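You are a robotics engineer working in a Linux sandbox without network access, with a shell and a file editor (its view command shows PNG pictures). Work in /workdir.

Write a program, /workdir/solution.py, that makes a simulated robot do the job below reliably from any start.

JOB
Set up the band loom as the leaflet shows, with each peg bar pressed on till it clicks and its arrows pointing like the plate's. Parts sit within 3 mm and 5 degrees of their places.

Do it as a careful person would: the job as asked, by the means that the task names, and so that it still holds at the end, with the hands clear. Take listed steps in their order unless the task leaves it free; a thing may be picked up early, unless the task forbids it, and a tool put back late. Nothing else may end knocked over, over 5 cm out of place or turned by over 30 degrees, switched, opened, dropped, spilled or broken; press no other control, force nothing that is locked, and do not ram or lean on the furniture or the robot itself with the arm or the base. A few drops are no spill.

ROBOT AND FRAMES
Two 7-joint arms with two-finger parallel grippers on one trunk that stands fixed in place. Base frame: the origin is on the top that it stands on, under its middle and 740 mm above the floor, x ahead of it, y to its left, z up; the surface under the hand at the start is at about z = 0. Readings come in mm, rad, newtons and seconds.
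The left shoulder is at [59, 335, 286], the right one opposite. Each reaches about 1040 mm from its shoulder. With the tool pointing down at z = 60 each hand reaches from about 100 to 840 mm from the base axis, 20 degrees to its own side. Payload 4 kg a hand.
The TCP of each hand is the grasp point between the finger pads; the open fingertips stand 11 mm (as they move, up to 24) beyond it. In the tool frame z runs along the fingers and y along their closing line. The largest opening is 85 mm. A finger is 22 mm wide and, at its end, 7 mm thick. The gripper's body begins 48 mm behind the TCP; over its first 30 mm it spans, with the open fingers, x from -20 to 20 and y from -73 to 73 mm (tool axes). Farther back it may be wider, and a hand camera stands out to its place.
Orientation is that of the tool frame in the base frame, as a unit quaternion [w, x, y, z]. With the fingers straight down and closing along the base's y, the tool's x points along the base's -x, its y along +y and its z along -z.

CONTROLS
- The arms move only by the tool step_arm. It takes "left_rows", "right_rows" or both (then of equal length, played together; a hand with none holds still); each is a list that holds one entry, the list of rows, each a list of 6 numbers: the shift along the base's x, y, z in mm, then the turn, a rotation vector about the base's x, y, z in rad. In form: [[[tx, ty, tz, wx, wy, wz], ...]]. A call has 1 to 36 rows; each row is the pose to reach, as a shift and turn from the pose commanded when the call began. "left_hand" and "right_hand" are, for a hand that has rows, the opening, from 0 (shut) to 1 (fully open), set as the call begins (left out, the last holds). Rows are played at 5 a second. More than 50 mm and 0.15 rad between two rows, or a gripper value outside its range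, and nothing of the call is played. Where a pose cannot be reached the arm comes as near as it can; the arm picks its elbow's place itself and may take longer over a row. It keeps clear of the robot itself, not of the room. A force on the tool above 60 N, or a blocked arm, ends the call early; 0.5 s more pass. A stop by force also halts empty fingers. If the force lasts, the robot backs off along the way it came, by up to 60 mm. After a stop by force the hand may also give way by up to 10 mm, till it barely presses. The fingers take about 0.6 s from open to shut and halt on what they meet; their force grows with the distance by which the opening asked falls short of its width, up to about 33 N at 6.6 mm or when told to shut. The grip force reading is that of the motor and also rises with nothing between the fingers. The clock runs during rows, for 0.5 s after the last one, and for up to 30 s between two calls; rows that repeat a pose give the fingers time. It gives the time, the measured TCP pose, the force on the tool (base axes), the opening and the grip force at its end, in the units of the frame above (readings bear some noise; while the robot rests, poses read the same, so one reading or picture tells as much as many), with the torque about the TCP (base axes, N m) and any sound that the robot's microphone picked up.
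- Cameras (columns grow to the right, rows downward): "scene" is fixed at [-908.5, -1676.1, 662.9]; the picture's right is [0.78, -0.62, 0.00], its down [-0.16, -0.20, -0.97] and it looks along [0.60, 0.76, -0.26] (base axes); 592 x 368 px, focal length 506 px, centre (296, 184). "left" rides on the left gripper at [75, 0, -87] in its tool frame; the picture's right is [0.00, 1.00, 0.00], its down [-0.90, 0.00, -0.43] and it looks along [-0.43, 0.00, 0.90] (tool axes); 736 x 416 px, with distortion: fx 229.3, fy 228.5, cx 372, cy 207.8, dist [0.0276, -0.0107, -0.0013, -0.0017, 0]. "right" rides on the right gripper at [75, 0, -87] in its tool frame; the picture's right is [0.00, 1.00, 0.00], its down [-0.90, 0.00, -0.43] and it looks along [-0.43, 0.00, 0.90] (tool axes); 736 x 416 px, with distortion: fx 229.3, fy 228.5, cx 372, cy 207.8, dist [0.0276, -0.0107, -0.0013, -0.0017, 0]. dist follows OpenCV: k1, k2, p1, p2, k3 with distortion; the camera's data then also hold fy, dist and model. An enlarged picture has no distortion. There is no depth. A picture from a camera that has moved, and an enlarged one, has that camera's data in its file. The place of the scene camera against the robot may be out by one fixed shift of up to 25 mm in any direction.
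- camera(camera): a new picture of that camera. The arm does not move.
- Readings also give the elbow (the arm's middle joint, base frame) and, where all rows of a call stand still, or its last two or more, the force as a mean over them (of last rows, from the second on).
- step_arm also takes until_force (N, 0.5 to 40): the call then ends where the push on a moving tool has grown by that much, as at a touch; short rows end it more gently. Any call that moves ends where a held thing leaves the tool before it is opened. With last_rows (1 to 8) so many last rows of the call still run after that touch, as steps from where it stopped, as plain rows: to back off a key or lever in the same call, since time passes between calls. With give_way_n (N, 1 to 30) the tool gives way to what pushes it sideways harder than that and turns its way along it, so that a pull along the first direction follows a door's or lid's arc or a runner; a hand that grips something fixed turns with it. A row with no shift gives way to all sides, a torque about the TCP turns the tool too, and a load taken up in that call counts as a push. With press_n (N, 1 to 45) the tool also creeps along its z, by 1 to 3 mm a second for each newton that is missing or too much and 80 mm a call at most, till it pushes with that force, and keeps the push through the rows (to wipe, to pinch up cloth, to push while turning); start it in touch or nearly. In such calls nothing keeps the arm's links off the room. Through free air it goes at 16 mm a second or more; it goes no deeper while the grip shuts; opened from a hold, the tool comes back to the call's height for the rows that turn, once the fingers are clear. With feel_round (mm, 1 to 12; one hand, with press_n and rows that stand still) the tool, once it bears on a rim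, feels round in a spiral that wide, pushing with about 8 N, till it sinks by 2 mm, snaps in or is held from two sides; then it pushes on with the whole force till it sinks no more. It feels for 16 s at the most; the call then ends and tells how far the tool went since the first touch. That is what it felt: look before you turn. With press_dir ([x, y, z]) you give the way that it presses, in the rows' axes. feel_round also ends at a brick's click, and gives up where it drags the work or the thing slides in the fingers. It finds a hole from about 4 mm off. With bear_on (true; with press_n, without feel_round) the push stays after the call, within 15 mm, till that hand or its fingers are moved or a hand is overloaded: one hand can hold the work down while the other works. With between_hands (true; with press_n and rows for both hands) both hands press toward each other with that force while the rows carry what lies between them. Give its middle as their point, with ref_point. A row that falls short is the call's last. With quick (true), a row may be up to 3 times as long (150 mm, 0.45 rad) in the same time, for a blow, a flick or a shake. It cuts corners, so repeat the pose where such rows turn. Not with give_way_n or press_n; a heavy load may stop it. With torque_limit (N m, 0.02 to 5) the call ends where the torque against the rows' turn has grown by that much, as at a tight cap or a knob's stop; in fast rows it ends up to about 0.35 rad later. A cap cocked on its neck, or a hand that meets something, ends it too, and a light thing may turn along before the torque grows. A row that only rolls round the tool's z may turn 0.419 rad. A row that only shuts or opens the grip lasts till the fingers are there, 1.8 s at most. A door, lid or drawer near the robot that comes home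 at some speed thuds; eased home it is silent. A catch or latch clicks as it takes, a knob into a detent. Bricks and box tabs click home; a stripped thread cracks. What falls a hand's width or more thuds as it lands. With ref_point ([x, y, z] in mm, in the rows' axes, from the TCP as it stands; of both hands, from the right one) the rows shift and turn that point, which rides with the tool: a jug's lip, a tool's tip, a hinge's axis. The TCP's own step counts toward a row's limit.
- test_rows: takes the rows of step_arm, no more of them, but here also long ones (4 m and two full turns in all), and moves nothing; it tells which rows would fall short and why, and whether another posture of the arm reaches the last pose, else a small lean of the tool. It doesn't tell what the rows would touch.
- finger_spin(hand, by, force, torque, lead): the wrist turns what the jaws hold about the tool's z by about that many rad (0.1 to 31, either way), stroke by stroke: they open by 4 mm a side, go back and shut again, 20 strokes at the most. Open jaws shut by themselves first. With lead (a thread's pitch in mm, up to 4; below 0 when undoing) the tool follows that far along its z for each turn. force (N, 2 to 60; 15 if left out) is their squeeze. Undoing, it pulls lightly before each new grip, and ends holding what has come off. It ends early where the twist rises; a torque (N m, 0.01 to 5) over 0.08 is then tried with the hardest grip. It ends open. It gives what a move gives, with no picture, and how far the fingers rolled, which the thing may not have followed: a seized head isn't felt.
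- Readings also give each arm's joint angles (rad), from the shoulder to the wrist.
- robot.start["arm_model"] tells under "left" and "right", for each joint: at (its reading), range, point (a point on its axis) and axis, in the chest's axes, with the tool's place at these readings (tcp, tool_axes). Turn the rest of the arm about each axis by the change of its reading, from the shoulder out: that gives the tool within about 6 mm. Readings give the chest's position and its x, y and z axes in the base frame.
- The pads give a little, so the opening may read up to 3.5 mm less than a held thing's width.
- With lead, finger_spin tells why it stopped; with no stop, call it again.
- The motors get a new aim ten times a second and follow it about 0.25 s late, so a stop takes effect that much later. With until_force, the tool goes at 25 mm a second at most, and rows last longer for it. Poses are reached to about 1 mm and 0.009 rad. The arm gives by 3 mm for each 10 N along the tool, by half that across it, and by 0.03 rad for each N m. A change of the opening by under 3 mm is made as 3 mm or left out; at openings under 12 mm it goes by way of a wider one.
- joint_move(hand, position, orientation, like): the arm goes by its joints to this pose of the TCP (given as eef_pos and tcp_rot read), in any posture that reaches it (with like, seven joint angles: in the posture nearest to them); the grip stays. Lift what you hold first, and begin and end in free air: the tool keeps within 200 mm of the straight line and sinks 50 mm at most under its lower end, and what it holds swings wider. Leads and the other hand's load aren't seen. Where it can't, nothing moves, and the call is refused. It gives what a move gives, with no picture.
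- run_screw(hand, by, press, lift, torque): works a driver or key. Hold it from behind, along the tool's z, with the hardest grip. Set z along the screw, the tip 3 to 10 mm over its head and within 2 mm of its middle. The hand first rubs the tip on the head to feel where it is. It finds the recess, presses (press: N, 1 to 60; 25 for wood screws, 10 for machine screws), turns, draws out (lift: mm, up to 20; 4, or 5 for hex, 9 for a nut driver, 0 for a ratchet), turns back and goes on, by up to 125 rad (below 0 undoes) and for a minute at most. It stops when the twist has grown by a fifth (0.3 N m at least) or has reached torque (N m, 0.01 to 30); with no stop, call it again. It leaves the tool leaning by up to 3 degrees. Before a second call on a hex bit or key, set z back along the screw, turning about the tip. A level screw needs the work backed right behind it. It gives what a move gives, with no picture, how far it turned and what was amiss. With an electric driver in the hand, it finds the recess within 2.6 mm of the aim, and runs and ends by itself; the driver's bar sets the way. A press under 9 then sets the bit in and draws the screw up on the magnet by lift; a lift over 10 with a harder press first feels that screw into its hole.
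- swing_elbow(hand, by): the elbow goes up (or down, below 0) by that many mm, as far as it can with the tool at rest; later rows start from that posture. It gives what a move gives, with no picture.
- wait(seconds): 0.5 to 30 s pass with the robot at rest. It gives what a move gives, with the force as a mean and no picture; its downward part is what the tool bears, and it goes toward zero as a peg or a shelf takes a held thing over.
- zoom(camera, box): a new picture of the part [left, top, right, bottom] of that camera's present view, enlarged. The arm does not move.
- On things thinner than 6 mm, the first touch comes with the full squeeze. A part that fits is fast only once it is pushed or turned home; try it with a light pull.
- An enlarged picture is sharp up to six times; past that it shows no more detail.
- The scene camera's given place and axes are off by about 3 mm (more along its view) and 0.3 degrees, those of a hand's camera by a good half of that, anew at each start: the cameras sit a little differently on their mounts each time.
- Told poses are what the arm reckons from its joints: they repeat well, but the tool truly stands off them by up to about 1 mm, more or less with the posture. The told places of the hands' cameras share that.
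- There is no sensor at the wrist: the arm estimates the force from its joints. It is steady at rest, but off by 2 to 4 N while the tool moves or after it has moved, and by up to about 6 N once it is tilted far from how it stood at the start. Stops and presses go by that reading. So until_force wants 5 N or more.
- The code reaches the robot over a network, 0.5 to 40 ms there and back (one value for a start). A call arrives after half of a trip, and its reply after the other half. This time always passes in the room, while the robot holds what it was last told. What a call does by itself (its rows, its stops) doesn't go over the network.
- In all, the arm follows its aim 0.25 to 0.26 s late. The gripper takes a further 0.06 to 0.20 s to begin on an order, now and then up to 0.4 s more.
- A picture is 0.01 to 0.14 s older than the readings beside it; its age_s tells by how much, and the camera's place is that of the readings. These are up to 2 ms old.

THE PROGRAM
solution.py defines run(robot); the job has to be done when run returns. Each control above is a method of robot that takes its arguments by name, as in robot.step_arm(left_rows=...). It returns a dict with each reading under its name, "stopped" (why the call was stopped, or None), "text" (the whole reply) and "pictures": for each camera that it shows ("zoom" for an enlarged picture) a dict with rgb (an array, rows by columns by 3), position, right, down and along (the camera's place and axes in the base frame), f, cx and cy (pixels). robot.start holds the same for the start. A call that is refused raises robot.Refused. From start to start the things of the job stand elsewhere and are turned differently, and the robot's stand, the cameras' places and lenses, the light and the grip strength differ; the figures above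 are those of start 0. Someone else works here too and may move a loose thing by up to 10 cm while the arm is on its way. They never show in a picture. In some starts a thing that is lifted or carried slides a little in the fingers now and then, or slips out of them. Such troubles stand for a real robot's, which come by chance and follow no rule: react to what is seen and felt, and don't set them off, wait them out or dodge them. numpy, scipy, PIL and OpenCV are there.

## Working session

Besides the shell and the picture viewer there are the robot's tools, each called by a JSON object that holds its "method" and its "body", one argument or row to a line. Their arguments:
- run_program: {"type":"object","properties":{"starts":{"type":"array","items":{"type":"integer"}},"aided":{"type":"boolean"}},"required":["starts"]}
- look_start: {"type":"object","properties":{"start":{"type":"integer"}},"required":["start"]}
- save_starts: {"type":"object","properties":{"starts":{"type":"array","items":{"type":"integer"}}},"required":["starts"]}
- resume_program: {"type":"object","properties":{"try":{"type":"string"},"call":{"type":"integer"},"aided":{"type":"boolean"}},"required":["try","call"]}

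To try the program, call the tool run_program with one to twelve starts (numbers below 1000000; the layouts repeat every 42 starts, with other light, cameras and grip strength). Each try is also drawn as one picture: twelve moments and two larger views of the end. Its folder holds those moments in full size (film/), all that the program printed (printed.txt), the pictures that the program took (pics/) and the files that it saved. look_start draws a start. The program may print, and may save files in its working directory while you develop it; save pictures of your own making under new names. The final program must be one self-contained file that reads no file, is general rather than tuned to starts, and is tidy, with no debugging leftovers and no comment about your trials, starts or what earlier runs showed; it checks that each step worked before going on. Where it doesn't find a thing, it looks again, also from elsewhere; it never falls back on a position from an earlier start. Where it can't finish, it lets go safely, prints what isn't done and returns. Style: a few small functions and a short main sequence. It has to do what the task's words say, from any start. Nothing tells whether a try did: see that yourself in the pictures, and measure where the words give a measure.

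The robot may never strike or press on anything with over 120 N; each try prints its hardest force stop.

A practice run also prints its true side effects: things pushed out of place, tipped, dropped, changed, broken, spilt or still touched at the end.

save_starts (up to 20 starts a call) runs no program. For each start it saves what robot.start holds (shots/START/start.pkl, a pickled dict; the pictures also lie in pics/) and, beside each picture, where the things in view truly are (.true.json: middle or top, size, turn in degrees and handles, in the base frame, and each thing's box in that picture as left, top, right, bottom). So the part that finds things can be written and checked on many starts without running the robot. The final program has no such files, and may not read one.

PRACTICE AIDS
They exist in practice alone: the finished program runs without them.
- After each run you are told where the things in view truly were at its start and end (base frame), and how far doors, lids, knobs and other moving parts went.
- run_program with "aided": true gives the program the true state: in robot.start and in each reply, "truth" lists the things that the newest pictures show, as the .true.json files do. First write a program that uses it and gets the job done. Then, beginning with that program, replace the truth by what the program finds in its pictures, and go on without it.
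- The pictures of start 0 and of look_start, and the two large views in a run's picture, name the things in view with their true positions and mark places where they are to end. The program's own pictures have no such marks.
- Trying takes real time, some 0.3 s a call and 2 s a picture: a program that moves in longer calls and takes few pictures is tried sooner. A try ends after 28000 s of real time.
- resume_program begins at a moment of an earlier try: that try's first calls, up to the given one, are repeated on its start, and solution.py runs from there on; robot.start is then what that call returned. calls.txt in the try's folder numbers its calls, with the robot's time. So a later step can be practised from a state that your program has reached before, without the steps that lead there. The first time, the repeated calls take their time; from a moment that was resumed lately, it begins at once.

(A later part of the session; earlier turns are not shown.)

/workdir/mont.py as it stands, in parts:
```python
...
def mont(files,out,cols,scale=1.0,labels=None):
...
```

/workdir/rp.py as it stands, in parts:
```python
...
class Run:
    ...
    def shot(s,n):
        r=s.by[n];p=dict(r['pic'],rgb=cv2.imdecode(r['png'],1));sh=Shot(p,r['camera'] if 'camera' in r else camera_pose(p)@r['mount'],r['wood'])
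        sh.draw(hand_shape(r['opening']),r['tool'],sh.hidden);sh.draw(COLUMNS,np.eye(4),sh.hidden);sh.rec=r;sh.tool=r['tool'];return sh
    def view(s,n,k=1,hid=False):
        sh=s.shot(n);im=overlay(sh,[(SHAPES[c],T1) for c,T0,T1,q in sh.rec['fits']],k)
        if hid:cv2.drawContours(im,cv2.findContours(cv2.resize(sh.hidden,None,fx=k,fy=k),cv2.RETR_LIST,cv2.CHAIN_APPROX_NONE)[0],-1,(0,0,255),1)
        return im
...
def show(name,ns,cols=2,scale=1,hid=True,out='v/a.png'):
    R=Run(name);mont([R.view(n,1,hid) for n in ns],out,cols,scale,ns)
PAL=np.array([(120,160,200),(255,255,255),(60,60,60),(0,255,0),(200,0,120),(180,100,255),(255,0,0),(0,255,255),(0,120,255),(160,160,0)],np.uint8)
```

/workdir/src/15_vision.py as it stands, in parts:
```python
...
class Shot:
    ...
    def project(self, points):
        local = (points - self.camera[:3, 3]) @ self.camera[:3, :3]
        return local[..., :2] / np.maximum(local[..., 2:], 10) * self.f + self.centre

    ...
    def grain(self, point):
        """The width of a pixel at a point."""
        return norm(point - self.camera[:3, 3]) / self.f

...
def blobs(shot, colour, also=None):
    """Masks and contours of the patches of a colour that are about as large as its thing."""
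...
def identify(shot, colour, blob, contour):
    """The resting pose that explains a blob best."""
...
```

```bash
cd /workdir && ./lg 021_start39 | cut -c1-210 | sed -n 38,130p
```

```text
  #42 t37.9 step_ l n17  [370.5 694.3 330.2] F [ 1.  -0.6  0.1] w 85.2 0.1  
   note 44 [('pink', [83.0, 629.0], 0.96, 'new'), ('pink', [138.0, 726.0], 0.93, 'new'), ('purple', [299.0, 589.0], 0.92, [0.9, 0.1]), ('green', [189.0, 641.0], 0.92, 'new')] 
!! SEARCH {'blue': 1} [375. 350.  -0.]
  #45 t41.7 step_ l n9 {'left_hand': 1.0} [374.9 349.9 279.9] F [0.8 0.5 1.5] w 85.2 0.2  
  #48 t43.8 step_ l n3 {'left_hand': 1.0} [420.2 220.7 280.1] F [ 0.7 -0.9  1.6] w 85.2 0.0  
   note 50 [('pink', [325.0, 121.0], 0.96, [0.0, 0.0]), ('green', [205.0, 433.0], 0.93, [0.0, 0.0])] 
  #52 t47.1 step_ l n8  [366.  329.8 579.7] F [-1.6 -2.1  2.7] w 85.2 0.0  
  #53 t51.4 step_ r n18 {'right_hand': 1.0} [182.8 206.8 209.7] F [ 1.6 -1.6 -0.7] w 85.2 0.1  
  #55 t56.1 step_ r n19 {'right_hand': 1.0} [228.5 232.1 150.1] F [ 0.8  0.7 -0.6] w 85.2 0.1  
  #57 t58.3 step_ r n4 {'right_hand': 1.0} [200.8  79.3 209.4] F [ 1.3 -1.6 -0.8] w 85.2 0.0  
identify_askew ('!!', 'blue', array([196.22, 194.3 ,  -4.74, 135.44, -15.6 ,  53.72]), np.float64(0.59)) cpu0.8
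!! SEARCH end {}
survey (array([374.93, 349.88,  -0.  , -90.78,  -0.  ,  -0.  ]), {}, 25, np.float64(895.0), None) cpu11.6
next_move True cpu3.2
== SHIFT blue right [196. 194.  -5. 135. -16.  54.] -> [200. 191.  25. 135. -16.  54.] tool [203. 202.  21.  45.   0. 180.] cost5.9 filled 0 cpu15
  #59 t64.8 step_ r n5 {'right_hand': 0.88} [203.5 202.2  81. ] F [-0.4  0.7  1.6] w 75.1 0.0  
   fit 60 plate d [ 0.45  0.12  0.   -0.06 -0.    0.  ] agr1.00
  #61 t66.2 step_ r n4  [203.  201.7  35.5] F [ 1.  -0.5  0.2] w 75.1 0.1  
  #62 t67.5 step_ r n4 {'until_force': 10} [203.  202.1  20.6] F [ 1.  -0.9 -1. ] w 75.1 0.0  
  #63 t69.3 step_ r n2 {'right_hand': 0.0} [202.9 202.   20.8] F [ 1.1 -1.  -0.8] w 55.6 29.7  
  #64 t71.1 step_ r n6  [203.3 202.5  79.6] F [-0.7  1.   0.5] w 0.0 16.7 stopped in row 6 (right hand): the held thing left the tool 
  #65 t72.0 step_ r n2 {'right_hand': 0.0} [203.3 202.5  79.6] F [-0.7  1.1  0.4] w 0.0 17.5  
  #66 t72.7 step_ r n1  [203.2 202.2  80.9] F [-0.8  1.   0.7] w 0.0 17.1  
  #67 t74.2 step_ r n2 {'right_hand': 0.88} [203.2 202.1  80.9] F [-0.9  1.   0.8] w 75.6 0.0  
  #68 t74.9 step_ r n1  [203.2 202.1  80.9] F [-0.9  1.   0.7] w 75.6 0.1  
!! SETBACK stopped in row 6 (right hand): the held thing left the tool ['make_move', 'make_move', 'take', 'check']
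  #69 t80.3 step_ r n24  [ 365.4 -329.8  581. ] F [ 0.1 -2.2 -0.3] w 75.6 0.1  
  #70 t82.5 step_ l n8 {'left_hand': 1.0} [270.2 424.4 289.4] F [-1.3 -0.8  0.8] w 85.2 0.1  
   fit 71 plate d [-0.57 -0.19  0.   -0.   -0.    0.  ] agr0.98
!! SEARCH {'blue': 1} [203. 202.  81.]
  #72 t84.3 step_ l n6 {'left_hand': 1.0} [203.4 202.6 279. ] F [ 0.8 -1.6  1.7] w 85.2 0.1  
   note 74 [('blue', [202.0, 197.0], 0.95, 'new'), ('pink', [95.0, 216.0], 0.94, [1.4, 0.1]), ('pink', [325.0, 121.0], 0.94, [0.0, 180.0]), ('green', [323.0, 188.0], 0.93, [0.2, 0.4]), ('gre
!! SEARCH end {}
next_move True cpu0.5
== FLIP green left [320. 175.   8. 167.  -0.  90.] -> [ 305.  175.   -0. -180.    0.   -0.] tool [ 324.  191.   27. -103.  -20.  180.] cost4.7 filled 0 cpu17
  #75 t88.0 step_ l n7 {'left_hand': 0.6} [326.6 201.1  86.1] F [-1.7 -0.2  1. ] w 51.1 0.1  
   note 76 [('green', [324.0, 187.0], 0.95, [0.7, 0.2])] 
  #77 t89.4 step_ l n4  [324.8 193.1  41.5] F [-2.  -2.1  3.5] w 51.1 0.1  
  #78 t90.5 step_ l n3 {'until_force': 10} [323.7 190.6  26.7] F [-1.8 -1.6  2.2] w 51.1 0.0  
  #79 t92.1 step_ l n2 {'left_hand': 0.0} [324.4 190.1  27.1] F [-2.  -1.7  2.2] w 38.9 29.5  
  #80 t93.8 step_ l n6  [326.9 200.6  86.2] F [-1.3 -1.1 -0.6] w 38.9 29.8  
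  #81 t96.6 step_ l n10  [305.1 141.3  82.7] F [ 0.6 -0.3  0.4] w 38.9 29.4  
  #82 t97.7 step_ l n3  [304.6 155.6  51.4] F [ 1.4 -3.2  0.8] w 38.9 29.7  
  #83 t99.4 step_ l n6 {'until_force': 8} [304.5 164.8  26.8] F [ 0.  -1.7 -0.2] w 38.9 29.2  
  #84 t100.5 step_ l n2 {'left_hand': 0.6} [304.5 164.8  26.7] F [ 0.  -1.6  0. ] w 51.1 0.1  
  #85 t102.4 step_ l n6  [304.9 141.8  82.6] F [-0.5 -0.2  0.8] w 51.1 0.0  
next_move True cpu0.0
== SEAT green left [ 305.  175.   -0. -180.    0.   -0.] -> [453. 409.   8. -91.   0.   0.] tool [ 305.  175.   28.    0.   -0. -180.] cost2.0 filled 0 cpu17
  #86 t106.0 step_ l n15 {'left_hand': 0.35} [305.3 174.7  87.2] F [-2.9 -1.2  1.3] w 30.0 0.0  
   note 87 [('green', [305.0, 176.0], 0.95, [1.4, 0.0]), ('pink', [325.0, 120.0], 0.95, [0.7, 0.1])] 
  #88 t107.5 step_ l n4  [304.4 176.4  42.4] F [-1.5 -1.8  2.7] w 30.0 0.1  
  #89 t108.8 step_ l n4 {'until_force': 10} [304.2 176.3  27.5] F [-0.9 -1.1  4.1] w 30.0 0.0  
  #90 t110.2 step_ l n2 {'left_hand': 0.0} [304.2 176.3  27.5] F [-1.2 -2.   3.9] w 16.1 29.7  
  #91 t111.9 step_ l n6  [304.7 176.2  87.6] F [-1.1  0.6  0.5] w 16.1 30.2  
  #92 t114.8 step_ l n12  [452.4 409.2  95.6] F [-0.5 -1.6  1.2] w 16.1 30.0  
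   fit 93 plate d [ 1.44  0.19  0.38  0.08  0.   -0.04] agr0.94
  #94 t116.0 step_ l n3  [452.5 407.5  65.3] F [ 0.3 -2.1  1.5] w 16.1 29.6  
   fit 95 green d [ 0.21 -0.12  0.    0.   -0.   -0.  ] agr1.00
sits_in_hand True cpu0.0
   fit 96 plate d [ 0.32  0.18  0.37  0.01 -0.1  -0.02] agr0.92
  #97 t117.2 step_ l n3  [452.5 407.3  53.7] F [-0.2 -0.7  2.8] w 16.1 29.8  
  #98 t119.1 step_ l n7 {'until_force': 8} [453.1 407.1  37.3] F [-0.5 -0.1  6.8] w 16.1 30.2  
  #99 t120.6 step_ l n5 {'press_n': 30} [453.3 407.4  36.1] F [-5.7 -3.1 30.1] w 16.1 29.5  {'heard': 'snap'}
  #100 t122.3 step_ l n2 {'left_hand': 0.24} [453.5 407.1  36.1] F [-0.8 -0.6  1.9] w 19.9 0.0  
  #101 t124.1 step_ l n6  [452.7 407.5  85.5] F [-0.6 -2.4 -1. ] w 19.9 0.1  
   fit 102 plate d [-0.29 -0.66  0.39  0.06 -0.04 -0.03] agr0.95
sits_in_slot True cpu0.0
next_move True cpu0.4
== FLIP pink right [ 330.  108.    8. -156.   -0.   90.] -> [325. 120.  -0. -90.   0.  -0.] tool [325. 120.  19. 114.  30. 180.] cost5.2 filled 1 cpu18
  #104 t130.3 step_ l n25  [365.7 329.3 580. ] F [-0.3 -2.1  0.4] w 19.9 0.0  
  #105 t134.5 step_ r n18 {'right_hand': 1.0} [318.3 134.1  76.5] F [ 0.4  0.6 -0.1] w 85.2 0.1  
   note 106 [('pink', [325.0, 121.0], 0.95, [1.3, 0.1])] 
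  #107 t136.0 step_ r n4  [323.6 124.1  33.6] F [ 0.   0.1 -0.8] w 85.2 0.1  
  #108 t137.3 step_ r n3 {'until_force': 10} [325.  120.4  19.1] F [ 0.9 -1.3 -1.1] w 85.2 0.0  
  #109 t138.6 step_ r n2 {'right_hand': 0.0} [324.9 120.3  19.2] F [ 0.8 -1.2 -1.1] w 78.8 30.0  
  #110 t140.3 step_ r n6  [318.3 135.3  77.3] F [-1.3 -1.1 -1.1] w 78.8 29.9  
  #111 t144.1 step_ r n15  [347.5 119.5  77.7] F [0.4 1.6 1.3] w 78.8 29.6  
  #112 t145.2 step_ r n3  [337.3 119.9  45.6] F [-0.2  0.4 -0.2] w 78.8 29.6  
  #113 t146.9 step_ r n6 {'until_force': 8} [329.3 120.2  20.1] F [ 0.4 -0.4  0.5] w 78.8 30.4  
  #114 t148.0 step_ r n2 {'right_hand': 1.0} [329.2 120.3  20.9] F [-0.9 -1.   0.3] w 85.2 0.0  
  #115 t149.8 step_ r n6  [347.7 120.   78.3] F [ 0.6 -0.1  0. ] w 85.2 0.1  
next_move True cpu0.0
== SEAT pink left [325. 120.  -0. -90.   0.  -0.] -> [452. 348.   8. -91.   0.   0.] tool [325. 120.  28. -90.   0. 180.] cost1.4 filled 1 cpu19
  #116 t154.2 step_ r n18  [ 365.2 -330.3  580.8] F [ 0.5 -1.2 -1.3] w 85.2 0.2  
  #117 t157.5 step_ l n14 {'left_hand': 0.35} [324.6 119.7  87.4] F [0.2 0.  2. ] w 30.0 0.2  
   note 118 [('pink', [324.0, 119.0], 0.98, [1.1, 0.1])] 
  #119 t159.0 step_ l n4  [323.9 118.7  42.4] F [ 0.6 -0.4  2.8] w 30.0 0.0  
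  #120 t160.3 step_ l n4 {'until_force': 10} [324.5 119.4  27.1] F [ 0.4 -1.4  4.1] w 30.0 0.0  
  #121 t161.6 step_ l n2 {'left_hand': 0.0} [324.5 119.4  27. ] F [ 0.4 -1.4  4.2] w 16.1 30.1  
  #122 t163.3 step_ l n6  [324.3 119.1  87.6] F [-0.1 -0.9  0.7] w 16.1 29.8  
  #123 t165.8 step_ l n6  [451.4 346.9  95.2] F [-0.9 -3.   0.1] w 16.1 29.3  
   fit 124 plate d [-0.65  0.22  0.36 -0.08  0.09 -0.08] agr0.95
  #125 t167.7 step_ l n3  [452.8 347.8  65. ] F [-1.  -1.6  0.2] w 16.1 29.6  
```

```bash
cd /workdir && ./lg 021_start39 | grep '^!!\|^==\|^identify' | cut -c1-170 | awk 'f||/force on the tool passed/{f=1} {if(!f){b[NR%6]=$0} else {if(!p){for(i=1;i<=6;i++)print b[(NR+i-1)%6];p=1};print}}' | head -40
```

```text
!! INJECT green 14 [335. 283. 110.]
!! SETBACK injected ['make_move', 'make_move', 'seat', 'go_over']
!! SEARCH {'green': 1} [319. 288.  94.]
identify_askew ('!!', 'green', array([331.25, 283.87,  17.71,  85.72,  -3.32, -88.38]), np.float64(0.86)) cpu1.9
!! SEARCH end {}
== SHIFT green left [331. 284.  18.  86.  -3. -88.] -> [316. 167.   9.  56.  -3. -88.] tool [334. 284.  41.  -1.   0. 180.] cost3.4 filled 14 cpu76
!! SETBACK stopped in row 2 (left hand): the force on the tool passed its limit at 60 N (the readings are from  ['make_move', 'make_move', 'take', 'clasp', 'check']
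!! SEARCH {'green': 1} [336. 283.  49.]
identify_askew ('!!', 'green', array([333.5 , 262.31,  17.02,  91.77,   1.49, -89.78]), np.float64(0.89)) cpu1.8
!! SEARCH end {}
== SHIFT green left [334. 262.  17.  92.   1. -90.] -> [318. 173.   8.  92.   1. -90.] tool [326. 262.  36.   2.  13. 180.] cost1.7 filled 14 cpu80
!! SEARCH {'green': 1} [305. 172.   8.]
identify_askew ('!!', 'green', array([317.87, 172.11,   8.76,  91.85,  -2.29, -89.99]), np.float64(0.87)) cpu1.8
!! SEARCH end {}
== SHIFT green left [318. 172.   9.  92.  -2. -90.] -> [318. 173.   9.  92.  -2. -90.] tool [306. 166.  28.  92. -13. 180.] cost1.3 filled 14 cpu84
!! SEARCH {'green': 1} [305. 172.   9.]
!! SEARCH end {}
== FLIP green right [317. 172.   8. -88.   0.  90.] -> [ 305.  173.   -0. -120.   -0.   -0.] tool [ 300.  171.   27. -178.   30. -180.] cost5.4 filled 14 cpu85
== SEAT green right [ 305.  173.   -0. -120.   -0.   -0.] -> [319. 288.   8. -90.   0.   0.] tool [ 305.  173.   28.   60.    0. -180.] cost2.1 filled 14 cpu85
== SEAT blue right [ 206.  201.    0. -140.    0.   -0.] -> [382. 202.   0.  90.   0.   0.] tool [ 206.  201.   31. -140.    0.  180.] cost2.2 filled 15 cpu86
== SEAT yellow left [390. 692.   0. -91.  -0.  -0.] -> [384. 495.   0. -90.   0.   0.] tool [390. 692.  31. -91.  -0. 180.] cost1.4 filled 16 cpu86
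!! SETBACK stopped in row 5 (left hand): the held thing left the tool ['make_move', 'make_move', 'seat', 'go_over', 'go_over', 'travel', 'check']
!! SEARCH {'yellow': 1} [386. 506.  90.]
!! SEARCH end {}
== SEAT yellow left [395. 587.   0. -90.   0.  -0.] -> [385. 495.   0. -90.   0.   0.] tool [395. 587.  31. -90.   0. 180.] cost0.5 filled 16 cpu87
!! SETBACK the part does not go in ['make_move', 'make_move', 'seat', 'check']
== SEAT yellow left [395. 587.   0. -90.  -0.  -0.] -> [385. 495.   0. -90.   0.   0.] tool [ 395.  587.   31.   90.    0. -180.] cost2.7 filled 16 cpu88
!! INJECT yellow 16 [394. 421. 105.]
!! SETBACK injected ['make_move', 'make_move', 'seat', 'go_over']
!! SEARCH {'yellow': 1} [385. 495.  89.]
identify_askew ('!!', 'yellow', array([394.6 , 417.1 ,  38.62, 103.74,  18.14,   0.34]), np.float64(0.84)) cpu0.8
!! SEARCH end {}
== SHIFT yellow left [395. 417.  39. 104.  18.   0.] -> [336. 566.  10. 134.  18.   0.] tool [399. 425.  50.  -0.   0. 180.] cost1.8 filled 16 cpu91
!! SEARCH {'yellow': 1} [330. 573.  20.]
!! SEARCH end {}
== SEAT yellow left [327. 578.   0. -61.  -0.  -0.] -> [385. 496.   0. -90.   0.   0.] tool [327. 578.  31. -61.  -0. 180.] cost0.6 filled 16 cpu92
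!! SETBACK the part does not go in ['make_move', 'make_move', 'seat', 'check']
== SEAT yellow left [326. 577.   0. -61.  -0.  -0.] -> [385. 495.   0. -90.   0.   0.] tool [ 326.  577.   31.  119.    0. -180.] cost2.8 filled 16 cpu93
!! SETBACK the part does not go in ['make_move', 'make_move', 'seat', 'check']
== SEAT yellow left [326. 577.   0. -60.   0.   0.] -> [384. 494.   0. -90.   0.   0.] tool [326. 577.  31. 120.  -0. 180.] cost4.7 filled 16 cpu93
```

```bash
cd /workdir && L=runs/021_start39/log.txt; ls runs/021_start39 | head; n=$(grep -n 'force on the tool passed' $L | head -1 | cut -d: -f1); sed -n "$((n-9)),$((n+4))p" $L | cut -c1-200; echo ....; n=$(grep -n 'SETBACK the part does not go in' $L | head -1 | cut -d: -f1); sed -n "$((n-40)),$((n))p" $L | grep -v '     err' | cut -c1-200
```

```text
calls.txt
data.pkl
film
film.png
log.txt
pics
printed.txt
solution.py
== SHIFT green left [331. 284.  18.  86.  -3. -88.] -> [316. 167.   9.  56.  -3. -88.] tool [334. 284.  41.  -1.   0. 180.] cost3.4 filled 14 cpu76
  #801 t1147.0 step_ l n8 {'left_hand': 0.63} [334.7 283.9 100.9] F [ 1.5 -1.1  1.6] w 54.4 0.0  
        err [ 0.23  0.14 -0.19] [-0.23 -0.23  0.08] q [-0.4  0.3  0.3  2.3 -0.2  0.5  0.1]
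   pic 802 err [ 0.23  0.14 -0.19] [-0.1   0.13 -0.02]
   fit 802 plate d [ 1.35 -0.22 -0.05  0.14  0.06 -0.19] agr0.96
  #803 t1148.4 step_ l n4  [335.  282.5  56. ] F [ 1.2 -0.5  1.6] w 54.4 0.1  
        err [ 0.6   0.17 -0.09] [-0.11 -0.11 -0.17] q [-0.3  0.4  0.2  2.4 -0.3  0.3  0.1]
  #804 t1149.7 step_ l n4 {'until_force': 10} [335.5 282.5  40.4] F [-0.2 -0.9  2.6] w 54.4 0.0  
        err [ 1.1   0.17 -0.69] [-0.11 -0.11 -0.06] q [-0.3  0.5  0.2  2.4 -0.3  0.3  0.2]
  #805 t1151.6 step_ l n2 {'left_hand': 0.0} [335.7 283.   49. ] F [0.5 0.  8. ] w 0.0 17.1 stopped in row 2 (left hand): the force on the tool passed its limit at 60 N (the readings are from after th
        err [1.3  0.67 7.91] [-0.11 -0.11  0.05] q [-0.3  0.5  0.2  2.4 -0.3  0.3  0.1]
  #806 t1153.5 step_ l n2 {'left_hand': 0.63} [335.7 282.9  49.1] F [-0.4 -0.1  1.5] w 53.5 0.1  {'stops so far': '1, the hardest at 60 N'}
        err [ 0.  -0.1  0.1] [ 0.12  0.11 -0.11] q [-0.3  0.5  0.2  2.4 -0.3  0.3  0.1]
  #807 t1154.8 step_ l n4  [333.9 283.5 100.4] F [-1.2 -1.6 -0.1] w 53.5 0.1  {'stops so far': '1, the hardest at 60 N'}
....
  #927 t1316.3 step_ l n4 {'until_force': 10} [394.8 586.9  30.2] F [-1.7 -1.3  2. ] w 68.4 0.0  {'stops so far': '1, the hardest at 60 N'}
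  #928 t1317.6 step_ l n2 {'left_hand': 0.0} [394.7 586.8  30. ] F [-2.  -1.6  1.6] w 54.0 29.7  {'stops so far': '1, the hardest at 60 N'}
  #929 t1319.3 step_ l n6  [394.1 586.8  90. ] F [-0.2 -0.8 -1.3] w 54.0 30.1  {'stops so far': '1, the hardest at 60 N'}
  #930 t1320.3 step_ l n2  [385.1 495.   91.1] F [-1.   1.4  1.9] w 54.0 29.3  {'stops so far': '1, the hardest at 60 N'}
   pic 931 err [ 0.52 -0.24  0.55] [ 0.42  0.04 -0.16]
   fit 931 plate d [0.62 0.49 0.22 0.03 0.04 0.03] agr0.92
  #932 t1321.5 step_ l n3  [384.7 494.5  60.3] F [-0.3  1.   1.9] w 54.0 29.6  {'stops so far': '1, the hardest at 60 N'}
   pic 933 err [-0.27 -0.42 -0.02] [ 0.22  0.11 -0.13]
   fit 933 yellow d [-0.45  0.03  0.    0.    0.    0.  ] agr0.94
sits_in_hand True cpu0.0
   pic 934 err [-0.27 -0.42 -0.02] [ 0.22  0.11 -0.14]
   fit 934 plate d [-0.15 -0.12 -0.19 -0.03  0.1  -0.01] agr0.94
  #935 t1322.7 step_ l n3  [384.2 495.3  47.8] F [-0.1  0.9  1.6] w 54.0 30.1  {'stops so far': '1, the hardest at 60 N'}
  #936 t1324.1 step_ l n7 {'until_force': 8} [385.3 494.7  42.8] F [-0.5  0.8  3.4] w 54.0 29.9 stopped in row 5 (left hand): TOUCH {'stops so far': '1, the hardest at 60 N'}
  #937 t1325.7 step_ l n5 {'press_n': 10} [385.8 495.4  42.6] F [-1.4 -0.4 11.7] w 54.0 29.8  {'stops so far': '1, the hardest at 60 N'}
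  #938 t1342.3 step_ l n5 {'press_n': 18, 'feel_round': 3} [382.6 494.8  42.7] F [-0.7 -1.8  8.3] w 54.0 29.5  {'the left tool went since the first touch': [-3.3, -0.5, -0.1], 'stops so far': '1, the 
  #939 t1343.4 step_ l n2 {'left_hand': 0.0} [382.4 495.3  42.7] F [-0.3 -1.6  8.3] w 54.0 29.7  {'stops so far': '1, the hardest at 60 N'}
  #940 t1344.7 step_ l n4  [383.  494.8  87.6] F [-1.6 -0.3 -0.7] w 54.0 30.1  {'stops so far': '1, the hardest at 60 N'}
  #941 t1346.0 step_ l n3  [394.5 586.5  90.8] F [-0.6 -1.6  1.1] w 54.0 29.7  {'stops so far': '1, the hardest at 60 N'}
  #942 t1347.1 step_ l n3  [394.8 586.9  57.5] F [-0.6  0.1  1.9] w 54.0 29.9  {'stops so far': '1, the hardest at 60 N'}
  #943 t1348.8 step_ l n6 {'until_force': 8} [394.8 586.5  31. ] F [0.2 1.  1.7] w 54.0 29.3  {'stops so far': '1, the hardest at 60 N'}
  #944 t1349.9 step_ l n2 {'left_hand': 0.8} [394.7 586.5  31. ] F [0.2 0.9 2. ] w 68.0 0.1  {'stops so far': '1, the hardest at 60 N'}
  #945 t1351.6 step_ l n6  [394.9 585.7  91. ] F [-1.3 -0.1  0.9] w 68.0 0.1  {'stops so far': '1, the hardest at 60 N'}
!! SETBACK the part does not go in ['make_move', 'make_move', 'seat', 'check']
```

```bash
cd /workdir && cat rp.py; cat t_ch.py
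```

```text
from lib import *
class Run:
    def __init__(s,name):
        s.dir=glob.glob(f'/workdir/runs/{name}*')[0];s.D=pickle.load(open(s.dir+'/data.pkl','rb'));s.by={r['n']:r for r in s.D['shots']}
    def shot(s,n):
        r=s.by[n];p=dict(r['pic'],rgb=cv2.imdecode(r['png'],1));sh=Shot(p,r['camera'] if 'camera' in r else camera_pose(p)@r['mount'],r['wood'])
        sh.draw(hand_shape(r['opening']),r['tool'],sh.hidden);sh.draw(COLUMNS,np.eye(4),sh.hidden);sh.rec=r;sh.tool=r['tool'];return sh
    def view(s,n,k=1,hid=False):
        sh=s.shot(n);im=overlay(sh,[(SHAPES[c],T1) for c,T0,T1,q in sh.rec['fits']],k)
        if hid:cv2.drawContours(im,cv2.findContours(cv2.resize(sh.hidden,None,fx=k,fy=k),cv2.RETR_LIST,cv2.CHAIN_APPROX_NONE)[0],-1,(0,0,255),1)
        return im
    def table(s,n):
        d=pickle.loads([t for k,t in s.D['tables'] if k<=n][-1]);tb=Table()
        if 'room' in d:d['walls'],d['leaflets'],d['filled']=d['room'][:2],d['room'][2:],range(d['filled'])
        tb.walls,tb.leaflets,tb.clutter,tb.plate,tb.left_wall=d['walls'],d['leaflets'],d['clutter'],d['plate'],d['left_wall'];tb.plate_at_first=tb.plate
        tb.loose=[Part(*p) for p in d['loose']];tb.filled=[SLOTS[k] for k in d['filled']];tb.joints=d['joints'];return tb
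def show(name,ns,cols=2,scale=1,hid=True,out='v/a.png'):
    R=Run(name);mont([R.view(n,1,hid) for n in ns],out,cols,scale,ns)
PAL=np.array([(120,160,200),(255,255,255),(60,60,60),(0,255,0),(200,0,120),(180,100,255),(255,0,0),(0,255,255),(0,120,255),(160,160,0)],np.uint8)
from rp import *
import re,sys
for name in sys.argv[1:]:
    R=Run(name);L=open(R.dir+'/log.txt').read()
    for blk in re.split(r'\n(?===)',L):
        m=re.match(r'== SEAT (orange|blue|yellow) (\w+)',blk)
        if not m or 'press_n' not in blk:continue
        c=m[1];ns=[int(n) for n in re.findall(r'   pic (\d+)',blk)];r0=R.by[ns[0]]
        T0=[T1 for cc,T,T1,q in r0['fits'] if cc==c][0]
        cam=(r0['tool'][:3,0]@T0[:3,0])>0
        hand=[(R.by[n],T,T1,q) for n in ns for cc,T,T1,q in R.by[n]['fits'] if cc==c and T is not T1]
        r,T,T1,q=hand[0];tr=lambda r,P:min([t for t in r['truth'] if t['name']==TN[c]],key=lambda t:norm(np.array(t['centre'][:2])-P[:2,3]),default=None)
        mid=np.array([27,1,6.5]) if c=='orange' else np.array([5,0,13])
        e=lambda r,P:(apply(inv(P),np.array([tr(r,P)['centre']]))[0]-mid).round(1) if tr(r,P) else None
        pl=[(R.by[n],T1) for n in ns for cc,T,T1,q in R.by[n]['fits'] if cc=='plate'][1]
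        tp=[t for t in pl[0]['truth'] if 'plate' in t['name']][0]
        off=(np.array(tp['centre'][:2])-pl[1][:2,3])@T[:2,:2]
        z=[np.array(a.split(),float) for a in re.findall(r"(?:force': 8|press_n': \d+|round': 3)\} \[([^\]]*)\]",blk)]
        goal=pl[1][2,3]+(12 if c=='orange' else 0)-(inv(r['tool'])@T)[2,3]*-1
        print(name[:3],name[9:].ljust(2),c[:3],m[2][0],'tail' if not cam else 'nose','true-model',e(r0,T0),e(r,T),tr(r,T) and tr(r,T).get('tilt'),'plate',off.round(1),'hand',(inv(T)@T1)[0,3].round(1),'z',np.array([p[2]-goal for p in z[:3]]).round(1),((z[2]-z[0])[:2]@T[:2,:2]).round(1) if 'feel' in blk else'','!!'*('SETBACK' in blk))
```

```bash
cd /workdir && python3 t_ch.py 021_start39 021_start10 021_start14 021_start16 2>&1 | cut -c1-200; ./lg 021_start39 | grep '^!!\|^==\|^identify' | cut -c1-150 | tail -42 | grep -v 'SEARCH'
```

```text
021 39 blu r nose true-model [-0.3  0.5 -0. ] [-0.2  0.5  1. ] 0 plate [-0.9 -0.7] hand -0.6 z [-0.  -1.2]  
021 39 yel l nose true-model [ 0.5 -0.7 -0. ] [-0.8 -0.7 -0.3] 0 plate [ 0.2 -0.1] hand -0.5 z [13.  12.8 12.9] [-0.1 -2.7] !!
021 39 yel l nose true-model [ 0.3 -1.2 -0. ] [-0.5 -0.4  0.3] 0 plate [ 0.5 -0.2] hand -0.4 z [12.6 12.1 12.4] [-3.9  0.5] !!
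021 39 yel l tail true-model [-0.5 -0.1 -0. ] [ 0.2 -0.1 -0.3] 0 plate [-0.7  0.2] hand 0.8 z [12.4 12.  12.2] [-2.4  0.3] !!
021 39 yel l tail true-model [ 0.2 -0.3 -0. ] [ 0.4 -0.5  0.5] 0 plate [-0.5 -0.1] hand 0.9 z [12.4 11.9 11.9] [-3.4  0.6] !!
021 39 yel l nose true-model [ 0.5 -0.6 -0. ] [ 0.2 -0.9  0.2] 0 plate [ 0.2 -0.2] hand -0.3 z [12.7 12.3 12.1] [ 0.  -3.2] !!
021 39 yel l nose true-model [ 0.6 -0.2 -0. ] [-0.3 -0.1 -0.3] 0 plate [ 0.3 -0.2] hand 0.0 z [12.6 12.3 12.3] [ 0.1 -2.6] !!
021 39 yel l tail true-model [ 0.1 -0.2 -0. ] [ 0.  -0.4  0.4] 0 plate [-0.9 -0.1] hand 0.8 z [12.6 12.2 12.4] [-3.1 -0.2] !!
021 39 yel l nose true-model [ 0.4 -0.4 -0. ] [-0.1 -0.2  0.3] 0 plate [ 0.5 -0.2] hand -0.3 z [12.6 12.2 12.2] [-0.1 -2.4] !!
021 39 yel l nose true-model [ 0.4 -0.1 -0. ] [ 1.4 -0.9  0.4] 0 plate [ 0.5 -0.1] hand 0.7 z [13.  12.7 12.5] [-3.5  0.9] !!
021 39 yel l nose true-model [-0.  -0.4 -0. ] [-0.2 -0.1 -0.3] 0 plate [ 0.3 -0.1] hand -0.1 z [ 0.3 -0. ]  
021 39 ora l nose true-model [ 0.2 -0.4  0.5] [ 1.5 -0.9 -0.5] 1 plate [-0.1 -0.1] hand 0.7 z [ 0.4 -0.5]  
021 10 ora r tail true-model [0.7 0.4 0.5] [1.  0.2 0.4] 0 plate [ 0.4 -1.1] hand 0.1 z [0.2 0.2]  
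021 10 blu l tail true-model [ 0.3 -0.4 -0. ] [-0.1 -0.7  0.4] 0 plate [-1.5 -1.1] hand 0.8 z [9.2 9.1 0.3] [-1.8 -0.7] 
021 10 yel r nose true-model [0.  0.2 0. ] [-0.2  0.2  0.6] 180 plate [ 0.1 -0.3] hand 1.2 z [0.4 0.2]  
021 14 ora l nose true-model [-0.3  0.   0.5] [0.5 0.  0. ] 1 plate [-0.8  1.1] hand 0.2 z [0.7 0.6]  
021 14 blu l nose true-model [ 0.3 -0.   0. ] [-1.  -0.8  0.2] 0 plate [ 0.1 -0.5] hand -0.5 z [6.7 0.1]  
021 14 yel l nose true-model [ 0.3 -0.3  0. ] [-0.2  0.1  0.2] 180 plate [-0.3  1.4] hand 1.2 z [ 0.5 -0.2]  
021 16 ora r tail true-model [ 0.4 -0.2  0.5] [-0.1 -0.2 -0.5] 0 plate [-0.7 -0.2] hand -0.1 z [ 0.2 -0.1]  
021 16 blu r nose true-model [0.1 0.3 0. ] [-0.3 -0.3 -0. ] 0 plate [0.1 0.2] hand -0.8 z [0.8 0.8]  
021 16 yel l nose true-model [ 0.4 -0.2 -0. ] [0.5 0.1 0.3] 0 plate [ 0.1 -1.1] hand 0.3 z [0.3 0.3]  
!! SETBACK injected ['make_move', 'make_move', 'seat', 'go_over']
identify_askew ('!!', 'yellow', array([395.84, 431.45,  57.4 ,  86.5 ,  -3.02, 168.65]), np.float64(0.86)) cpu0.8
== SHIFT yellow left [396. 431.  57.  86.  -3. 169.] -> [430. 617.  31. 116.  -3. 169.] tool [368. 433.  51.  -0.   0. 180.] cost2.0 filled 16 cpu112
!! SETBACK the grip missed ['make_move', 'make_move', 'take', 'clasp', 'check']
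identify_askew ('!!', 'yellow', array([410.95, 424.59,  59.78, 128.58,  -4.15, 166.46]), np.float64(0.85)) cpu0.8
== SHIFT yellow left [411. 425.  60. 129.  -4. 166.] -> [409. 644.  32. 159.  -4. 166.] tool [400. 427.  47.  -0.   0. 180.] cost2.1 filled 16 cpu116
== SEAT yellow left [ 429.  657.    0. -137.   -0.    0.] -> [384. 495.   0. -90.   0.   0.] tool [ 429.  657.   31. -137.   -0. -180.] cost1.3 filled
!! SETBACK the part does not go in ['make_move', 'make_move', 'seat', 'check']
== SEAT yellow left [ 428.  656.    0. -137.   -0.   -0.] -> [385. 495.   0. -90.   0.   0.] tool [ 428.  656.   31.   43.    0. -180.] cost3.0 filled
!! SETBACK the plate is not where it was ['make_move', 'make_move', 'seat', 'check']
== SEAT yellow left [ 428.  657.    0. -137.    0.    0.] -> [385. 496.   0. -90.   0.   0.] tool [ 428.  657.   31. -137.    0. -180.] cost4.6 filled
!! SETBACK the part does not go in ['make_move', 'make_move', 'seat', 'check']
== SEAT yellow left [ 427.  658.    0. -137.    0.   -0.] -> [385. 495.   0. -90.   0.   0.] tool [ 427.  658.   31.   43.   -0. -180.] cost6.0 filled
!! INJECT yellow 16 [363. 462. 105.]
!! SETBACK injected ['make_move', 'make_move', 'seat', 'go_over']
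identify_askew ('!!', 'yellow', array([380.87, 500.38,  30.99,   4.82,  -7.13, 155.5 ]), np.float64(0.82)) cpu0.8
== SHIFT yellow left [381. 500.  31.   5.  -7. 156.] -> [372. 648.  36.  35.  -7. 156.] tool [387. 496.  22.  95.   0. 180.] cost2.7 filled 16 cpu124
== SEAT yellow left [383. 642.   0. -52.   0.   0.] -> [383. 494.   0. -90.   0.   0.] tool [383. 642.  31. 128.  -0. 180.] cost1.7 filled 16 cpu124
!! SETBACK the plate is not where it was ['make_move', 'make_move', 'seat', 'check']
== SEAT yellow left [383. 642.   0. -52.   0.   0.] -> [383. 494.   0. -90.   0.   0.] tool [ 383.  642.   31.  -52.    0. -180.] cost2.1 filled 16 cp
== SHIFT orange left [366. 530.   0.   1.   0.   0.] -> [280. 651.   0. -29.   0.   0.] tool [351. 530.  27.   1.   0. 180.] cost5.1 filled 17 cpu128
!! SETBACK the part is not where it was ['make_move', 'make_move', 'take', 'lies_as_expected']
identify_askew ('!!', 'orange', array([364.56, 537.86,   7.99,   1.06,  -0.18, 100.07]), np.float64(0.85)) cpu0.6
== SHIFT orange left [365. 538.   8.   1.  -0. 100.] -> [202. 531.   8.  31.  -0. 100.] tool [355. 531.  29.   1.  13. 180.] cost2.9 filled 17 cpu130
== SHIFT orange left [206. 528.   0.  32.  -0.   0.] -> [230. 626.   0. -28.  -0.   0.] tool [211. 531.  29.  32.  13. 180.] cost4.6 filled 17 cpu132
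== SHIFT orange left [ 206.  527.   -0. -148.   -0.   -0.] -> [ 230.  626.    0. -118.   -0.   -0.] tool [211. 530.  29.  32.  13. 180.] cost4.1 fille
== SHIFT orange left [206. 527.  -0.  31.  -0.   0.] -> [230. 626.   0.   1.  -0.   0.] tool [211. 530.  29.  31.  13. 180.] cost3.7 filled 17 cpu135
== SEAT orange left [230. 626.   0.   1.  -0.   0.] -> [302. 405.  12. -91.   0.   0.] tool [ 230.  626.   27.    1.   -0. -180.] cost1.6 filled 17 cp
```

```bash
cd /workdir && python3 -c "
from rp import *
show('021_start39',[931,933,934,926],2,1,False)"
```

```text
Traceback (most recent call last):
  File "<string>", line 3, in <module>
    show('021_start39',[931,933,934,926],2,1,False)
    ~~~~^^^^^^^^^^^^^^^^^^^^^^^^^^^^^^^^^^^^^^^^^^^
  File "/workdir/rp.py", line 18, in show
    R=Run(name);mont([R.view(n,1,hid) for n in ns],out,cols,scale,ns)
                      ~~~~~~^^^^^^^^^
  File "/workdir/rp.py", line 9, in view
    sh=s.shot(n);im=overlay(sh,[(SHAPES[c],T1) for c,T0,T1,q in sh.rec['fits']],k)
  File "/workdir/rp.py", line 6, in shot
    r=s.by[n];p=dict(r['pic'],rgb=cv2.imdecode(r['png'],1));sh=Shot(p,r['camera'] if 'camera' in r else camera_pose(p)@r['mount'],r['wood'])
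      ~~~~^^^
KeyError: 926
```

View /workdir/v/a.png

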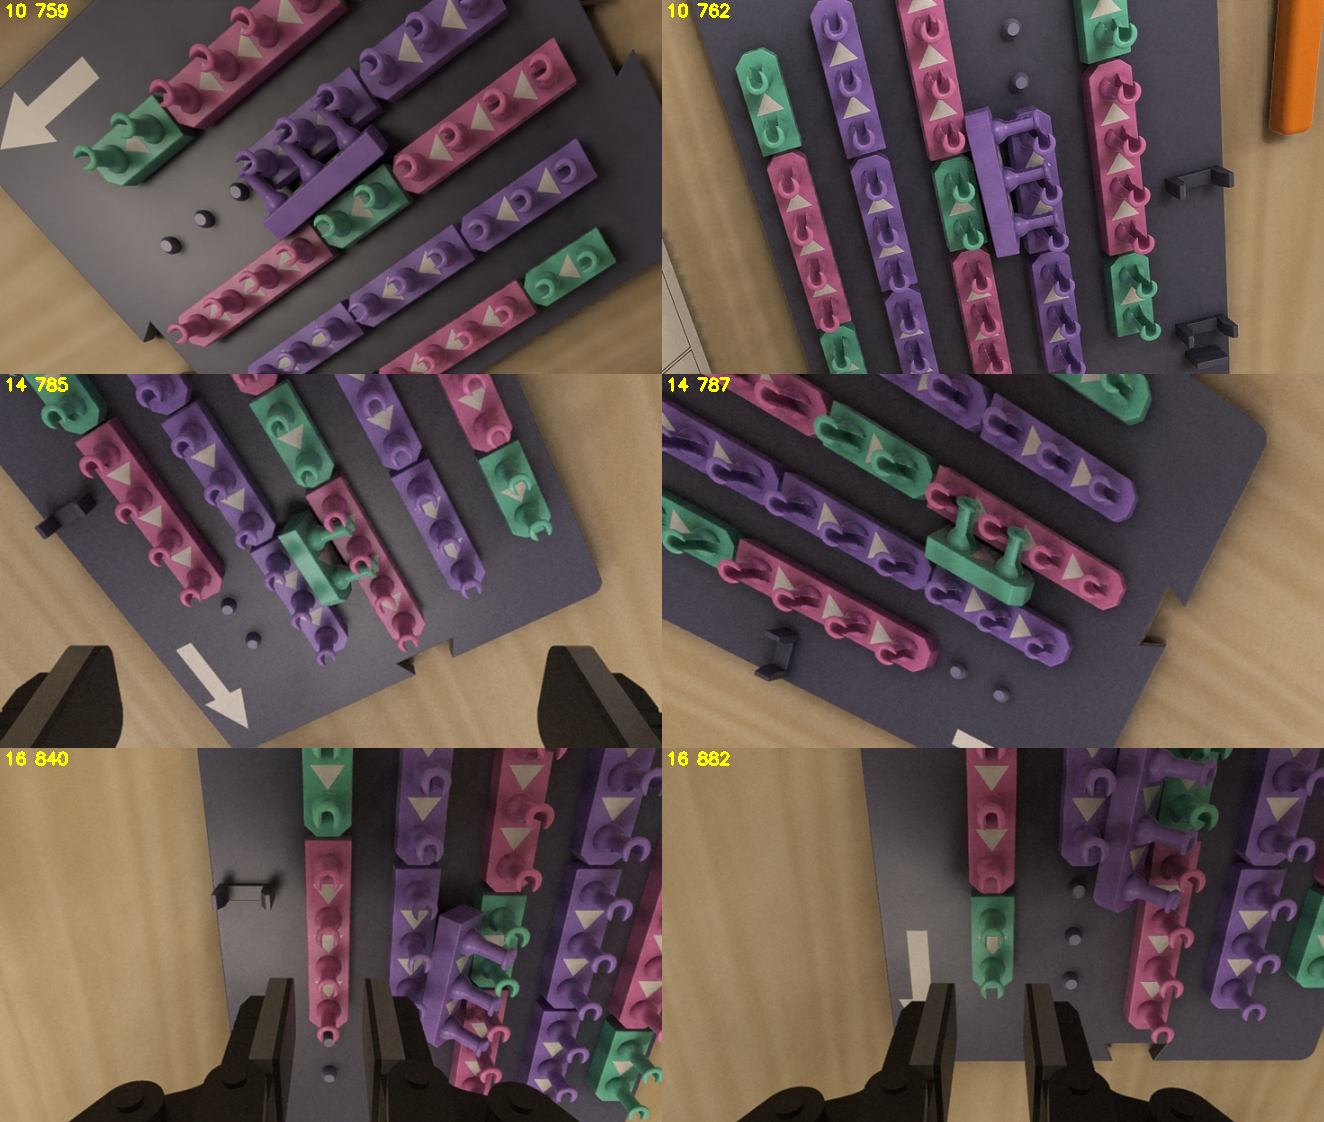

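```bash
cd /workdir && python3 -c "
from rp import *
R=Run('021_start39');print([n for n in R.by if n<62], [n for n in R.by if 920<n<940])
show('021_start39',[931,49,50,56],2,1,True)"; head -38 runs/021_start39/log.txt | grep -v '  err\|pic' | cut -c1-170 | tail -22
```

```text
[2, 3, 4, 5, 6, 7, 8, 9, 10, 11, 12, 14, 15, 16, 17, 18, 19, 20, 23, 24, 25, 26, 27, 28, 29, 30, 31, 32, 33, 34, 37, 38, 39, 40, 41, 43, 44, 46, 47, 49, 50, 51, 54, 56, 58, 60] [922, 923, 925, 931, 933, 934]
  #1 t12.3 joint l n0  [369.9 330.2 330. ] F [ 0.1 -1.1  1. ] w 85.2 0.0  
   note 3 [('purple', [298.0, 590.0], 0.96, 'new')] 
   note 4 [('green', [206.0, 433.0], 0.94, 'new')] 
   note 5 [('green', [206.0, 433.0], 0.94, [0.1, 0.2]), ('green', [166.0, 353.0], 0.93, 'new')] 
   note 6 [('green', [166.0, 353.0], 0.93, [0.0, 0.0])] 
   note 7 [] 
   note 8 [('pink', [95.0, 216.0], 0.95, 'new'), ('green', [166.0, 353.0], 0.93, [0.0, 0.0])] 
   note 9 [('purple', [410.0, 768.0], 0.96, 'new'), ('yellow', [389.0, 687.0], 0.96, 'new')] 
   note 10 [('orange', [361.0, 516.0], 0.97, 'new'), ('purple', [493.0, 611.0], 0.95, 'new'), ('yellow', [390.0, 687.0], 0.95, [0.2, 0.0])] 
   note 11 [] 
   note 12 [('pink', [95.0, 217.0], 0.95, [0.1, 0.1]), ('green', [166.0, 353.0], 0.93, [0.0, 0.0])] 
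  #13 t17.1 joint r n0  [ 369.6 -330.3  330.1] F [-1.2  1.6 -0.6] w 85.2 0.1  
   note 15 [] 
   note 16 [] 
   note 17 [] 
   note 18 [] 
   note 19 [] 
   note 20 [] 
  #21 t21.2 step_ l n6  [365.  330.  580.6] F [-0.5 -2.5  1. ] w 85.2 0.3  
```

View /workdir/v/a.png

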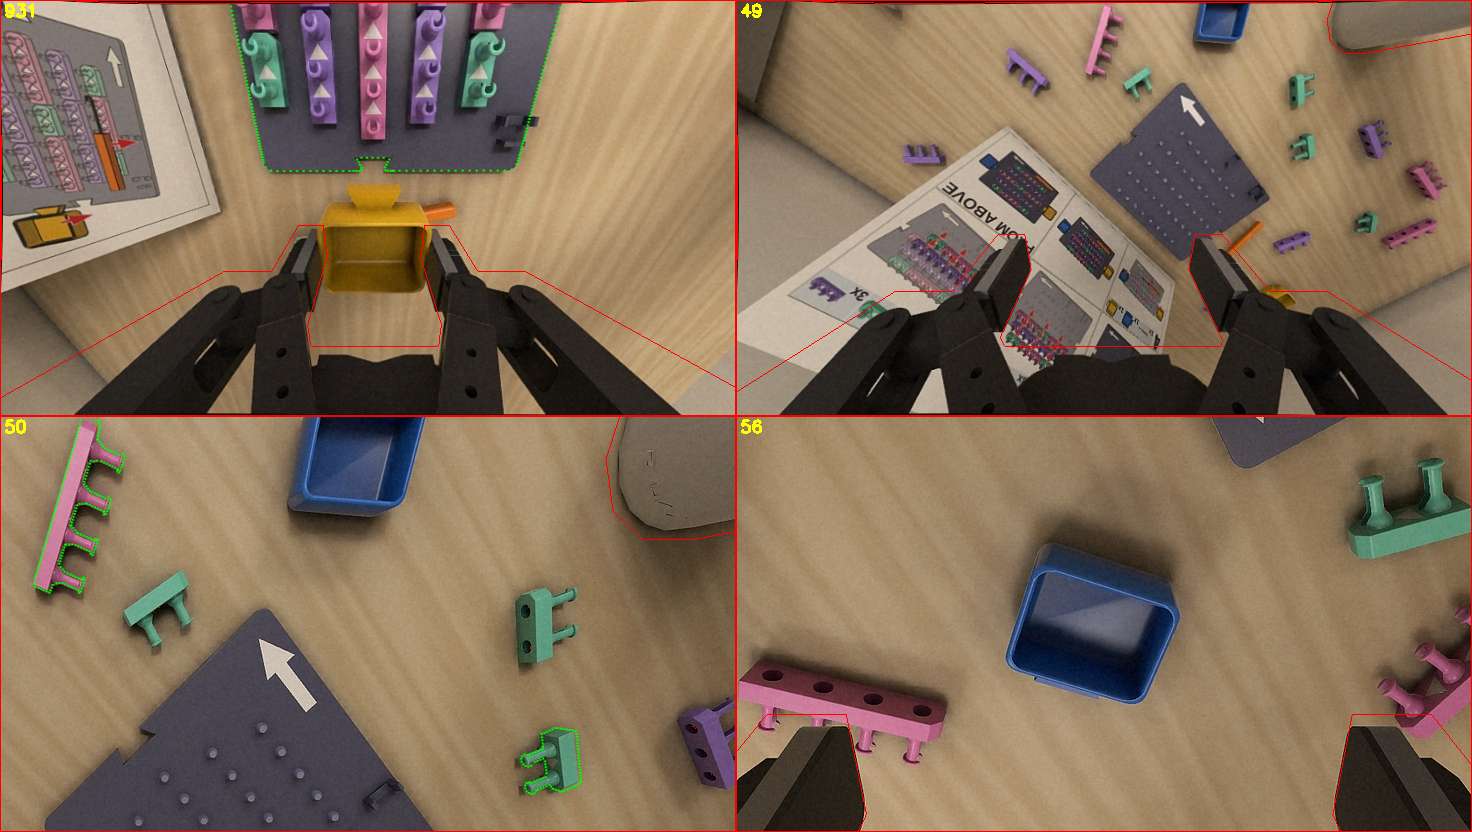

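```bash
cd /workdir && python3 -c "
from rp import *
R=Run('021_start39')
P=np.array([[203,202,13.]])
out=[];ns=[]
for n in [n for n in R.by if n<59]:
    sh=R.shot(n);uv=sh.project(P)[0];h,w=sh.hidden.shape
    if 0<uv[0]<w and 0<uv[1]<h:
        bl=list(blobs(sh,'blue'))
        print(n,uv.round(),'grain%.2f'%sh.grain(P[0]),sh.hidden[int(uv[1]),int(uv[0])],len(bl),[(round(identify(sh,'blue',*b).score,2)) for b in bl])
        r=int(60/sh.grain(P[0]));x,y=uv.astype(int)
        im=np.hstack([cv2.resize(np.pad(a,((r,r),(r,r),(0,0)))[y:y+2*r,x:x+2*r],(200,200),interpolation=cv2.INTER_NEAREST) for a in (R.view(n,1,True),PAL[sh.labels])]);out.append(im);ns.append(n)
mont(out,'v/a.png',3,1,ns)
"
```

```text
2 [495.  27.] grain1.89 0 1 [0.86]
6 [592.  62.] grain0.74 0 1 [0.74]
8 [175.  80.] grain0.73 0 1 [0.9]
12 [369.  66.] grain0.72 0 1 [0.73]
37 [455. 222.] grain2.14 0 1 [0.44]
38 [590. 241.] grain0.57 0 1 [0.76]
41 [366. 194.] grain0.56 0 1 [0.76]
49 [485.  14.] grain1.71 0 1 [0.74]
50 [356.  30.] grain0.72 0 1 [0.76]
51 [485.  13.] grain1.71 0 1 [0.74]
54 [354. 176.] grain0.37 0 1 [0.92]
56 [351. 217.] grain0.38 0 1 [0.91]
58 [373. 231.] grain0.43 0 1 [0.94]
```

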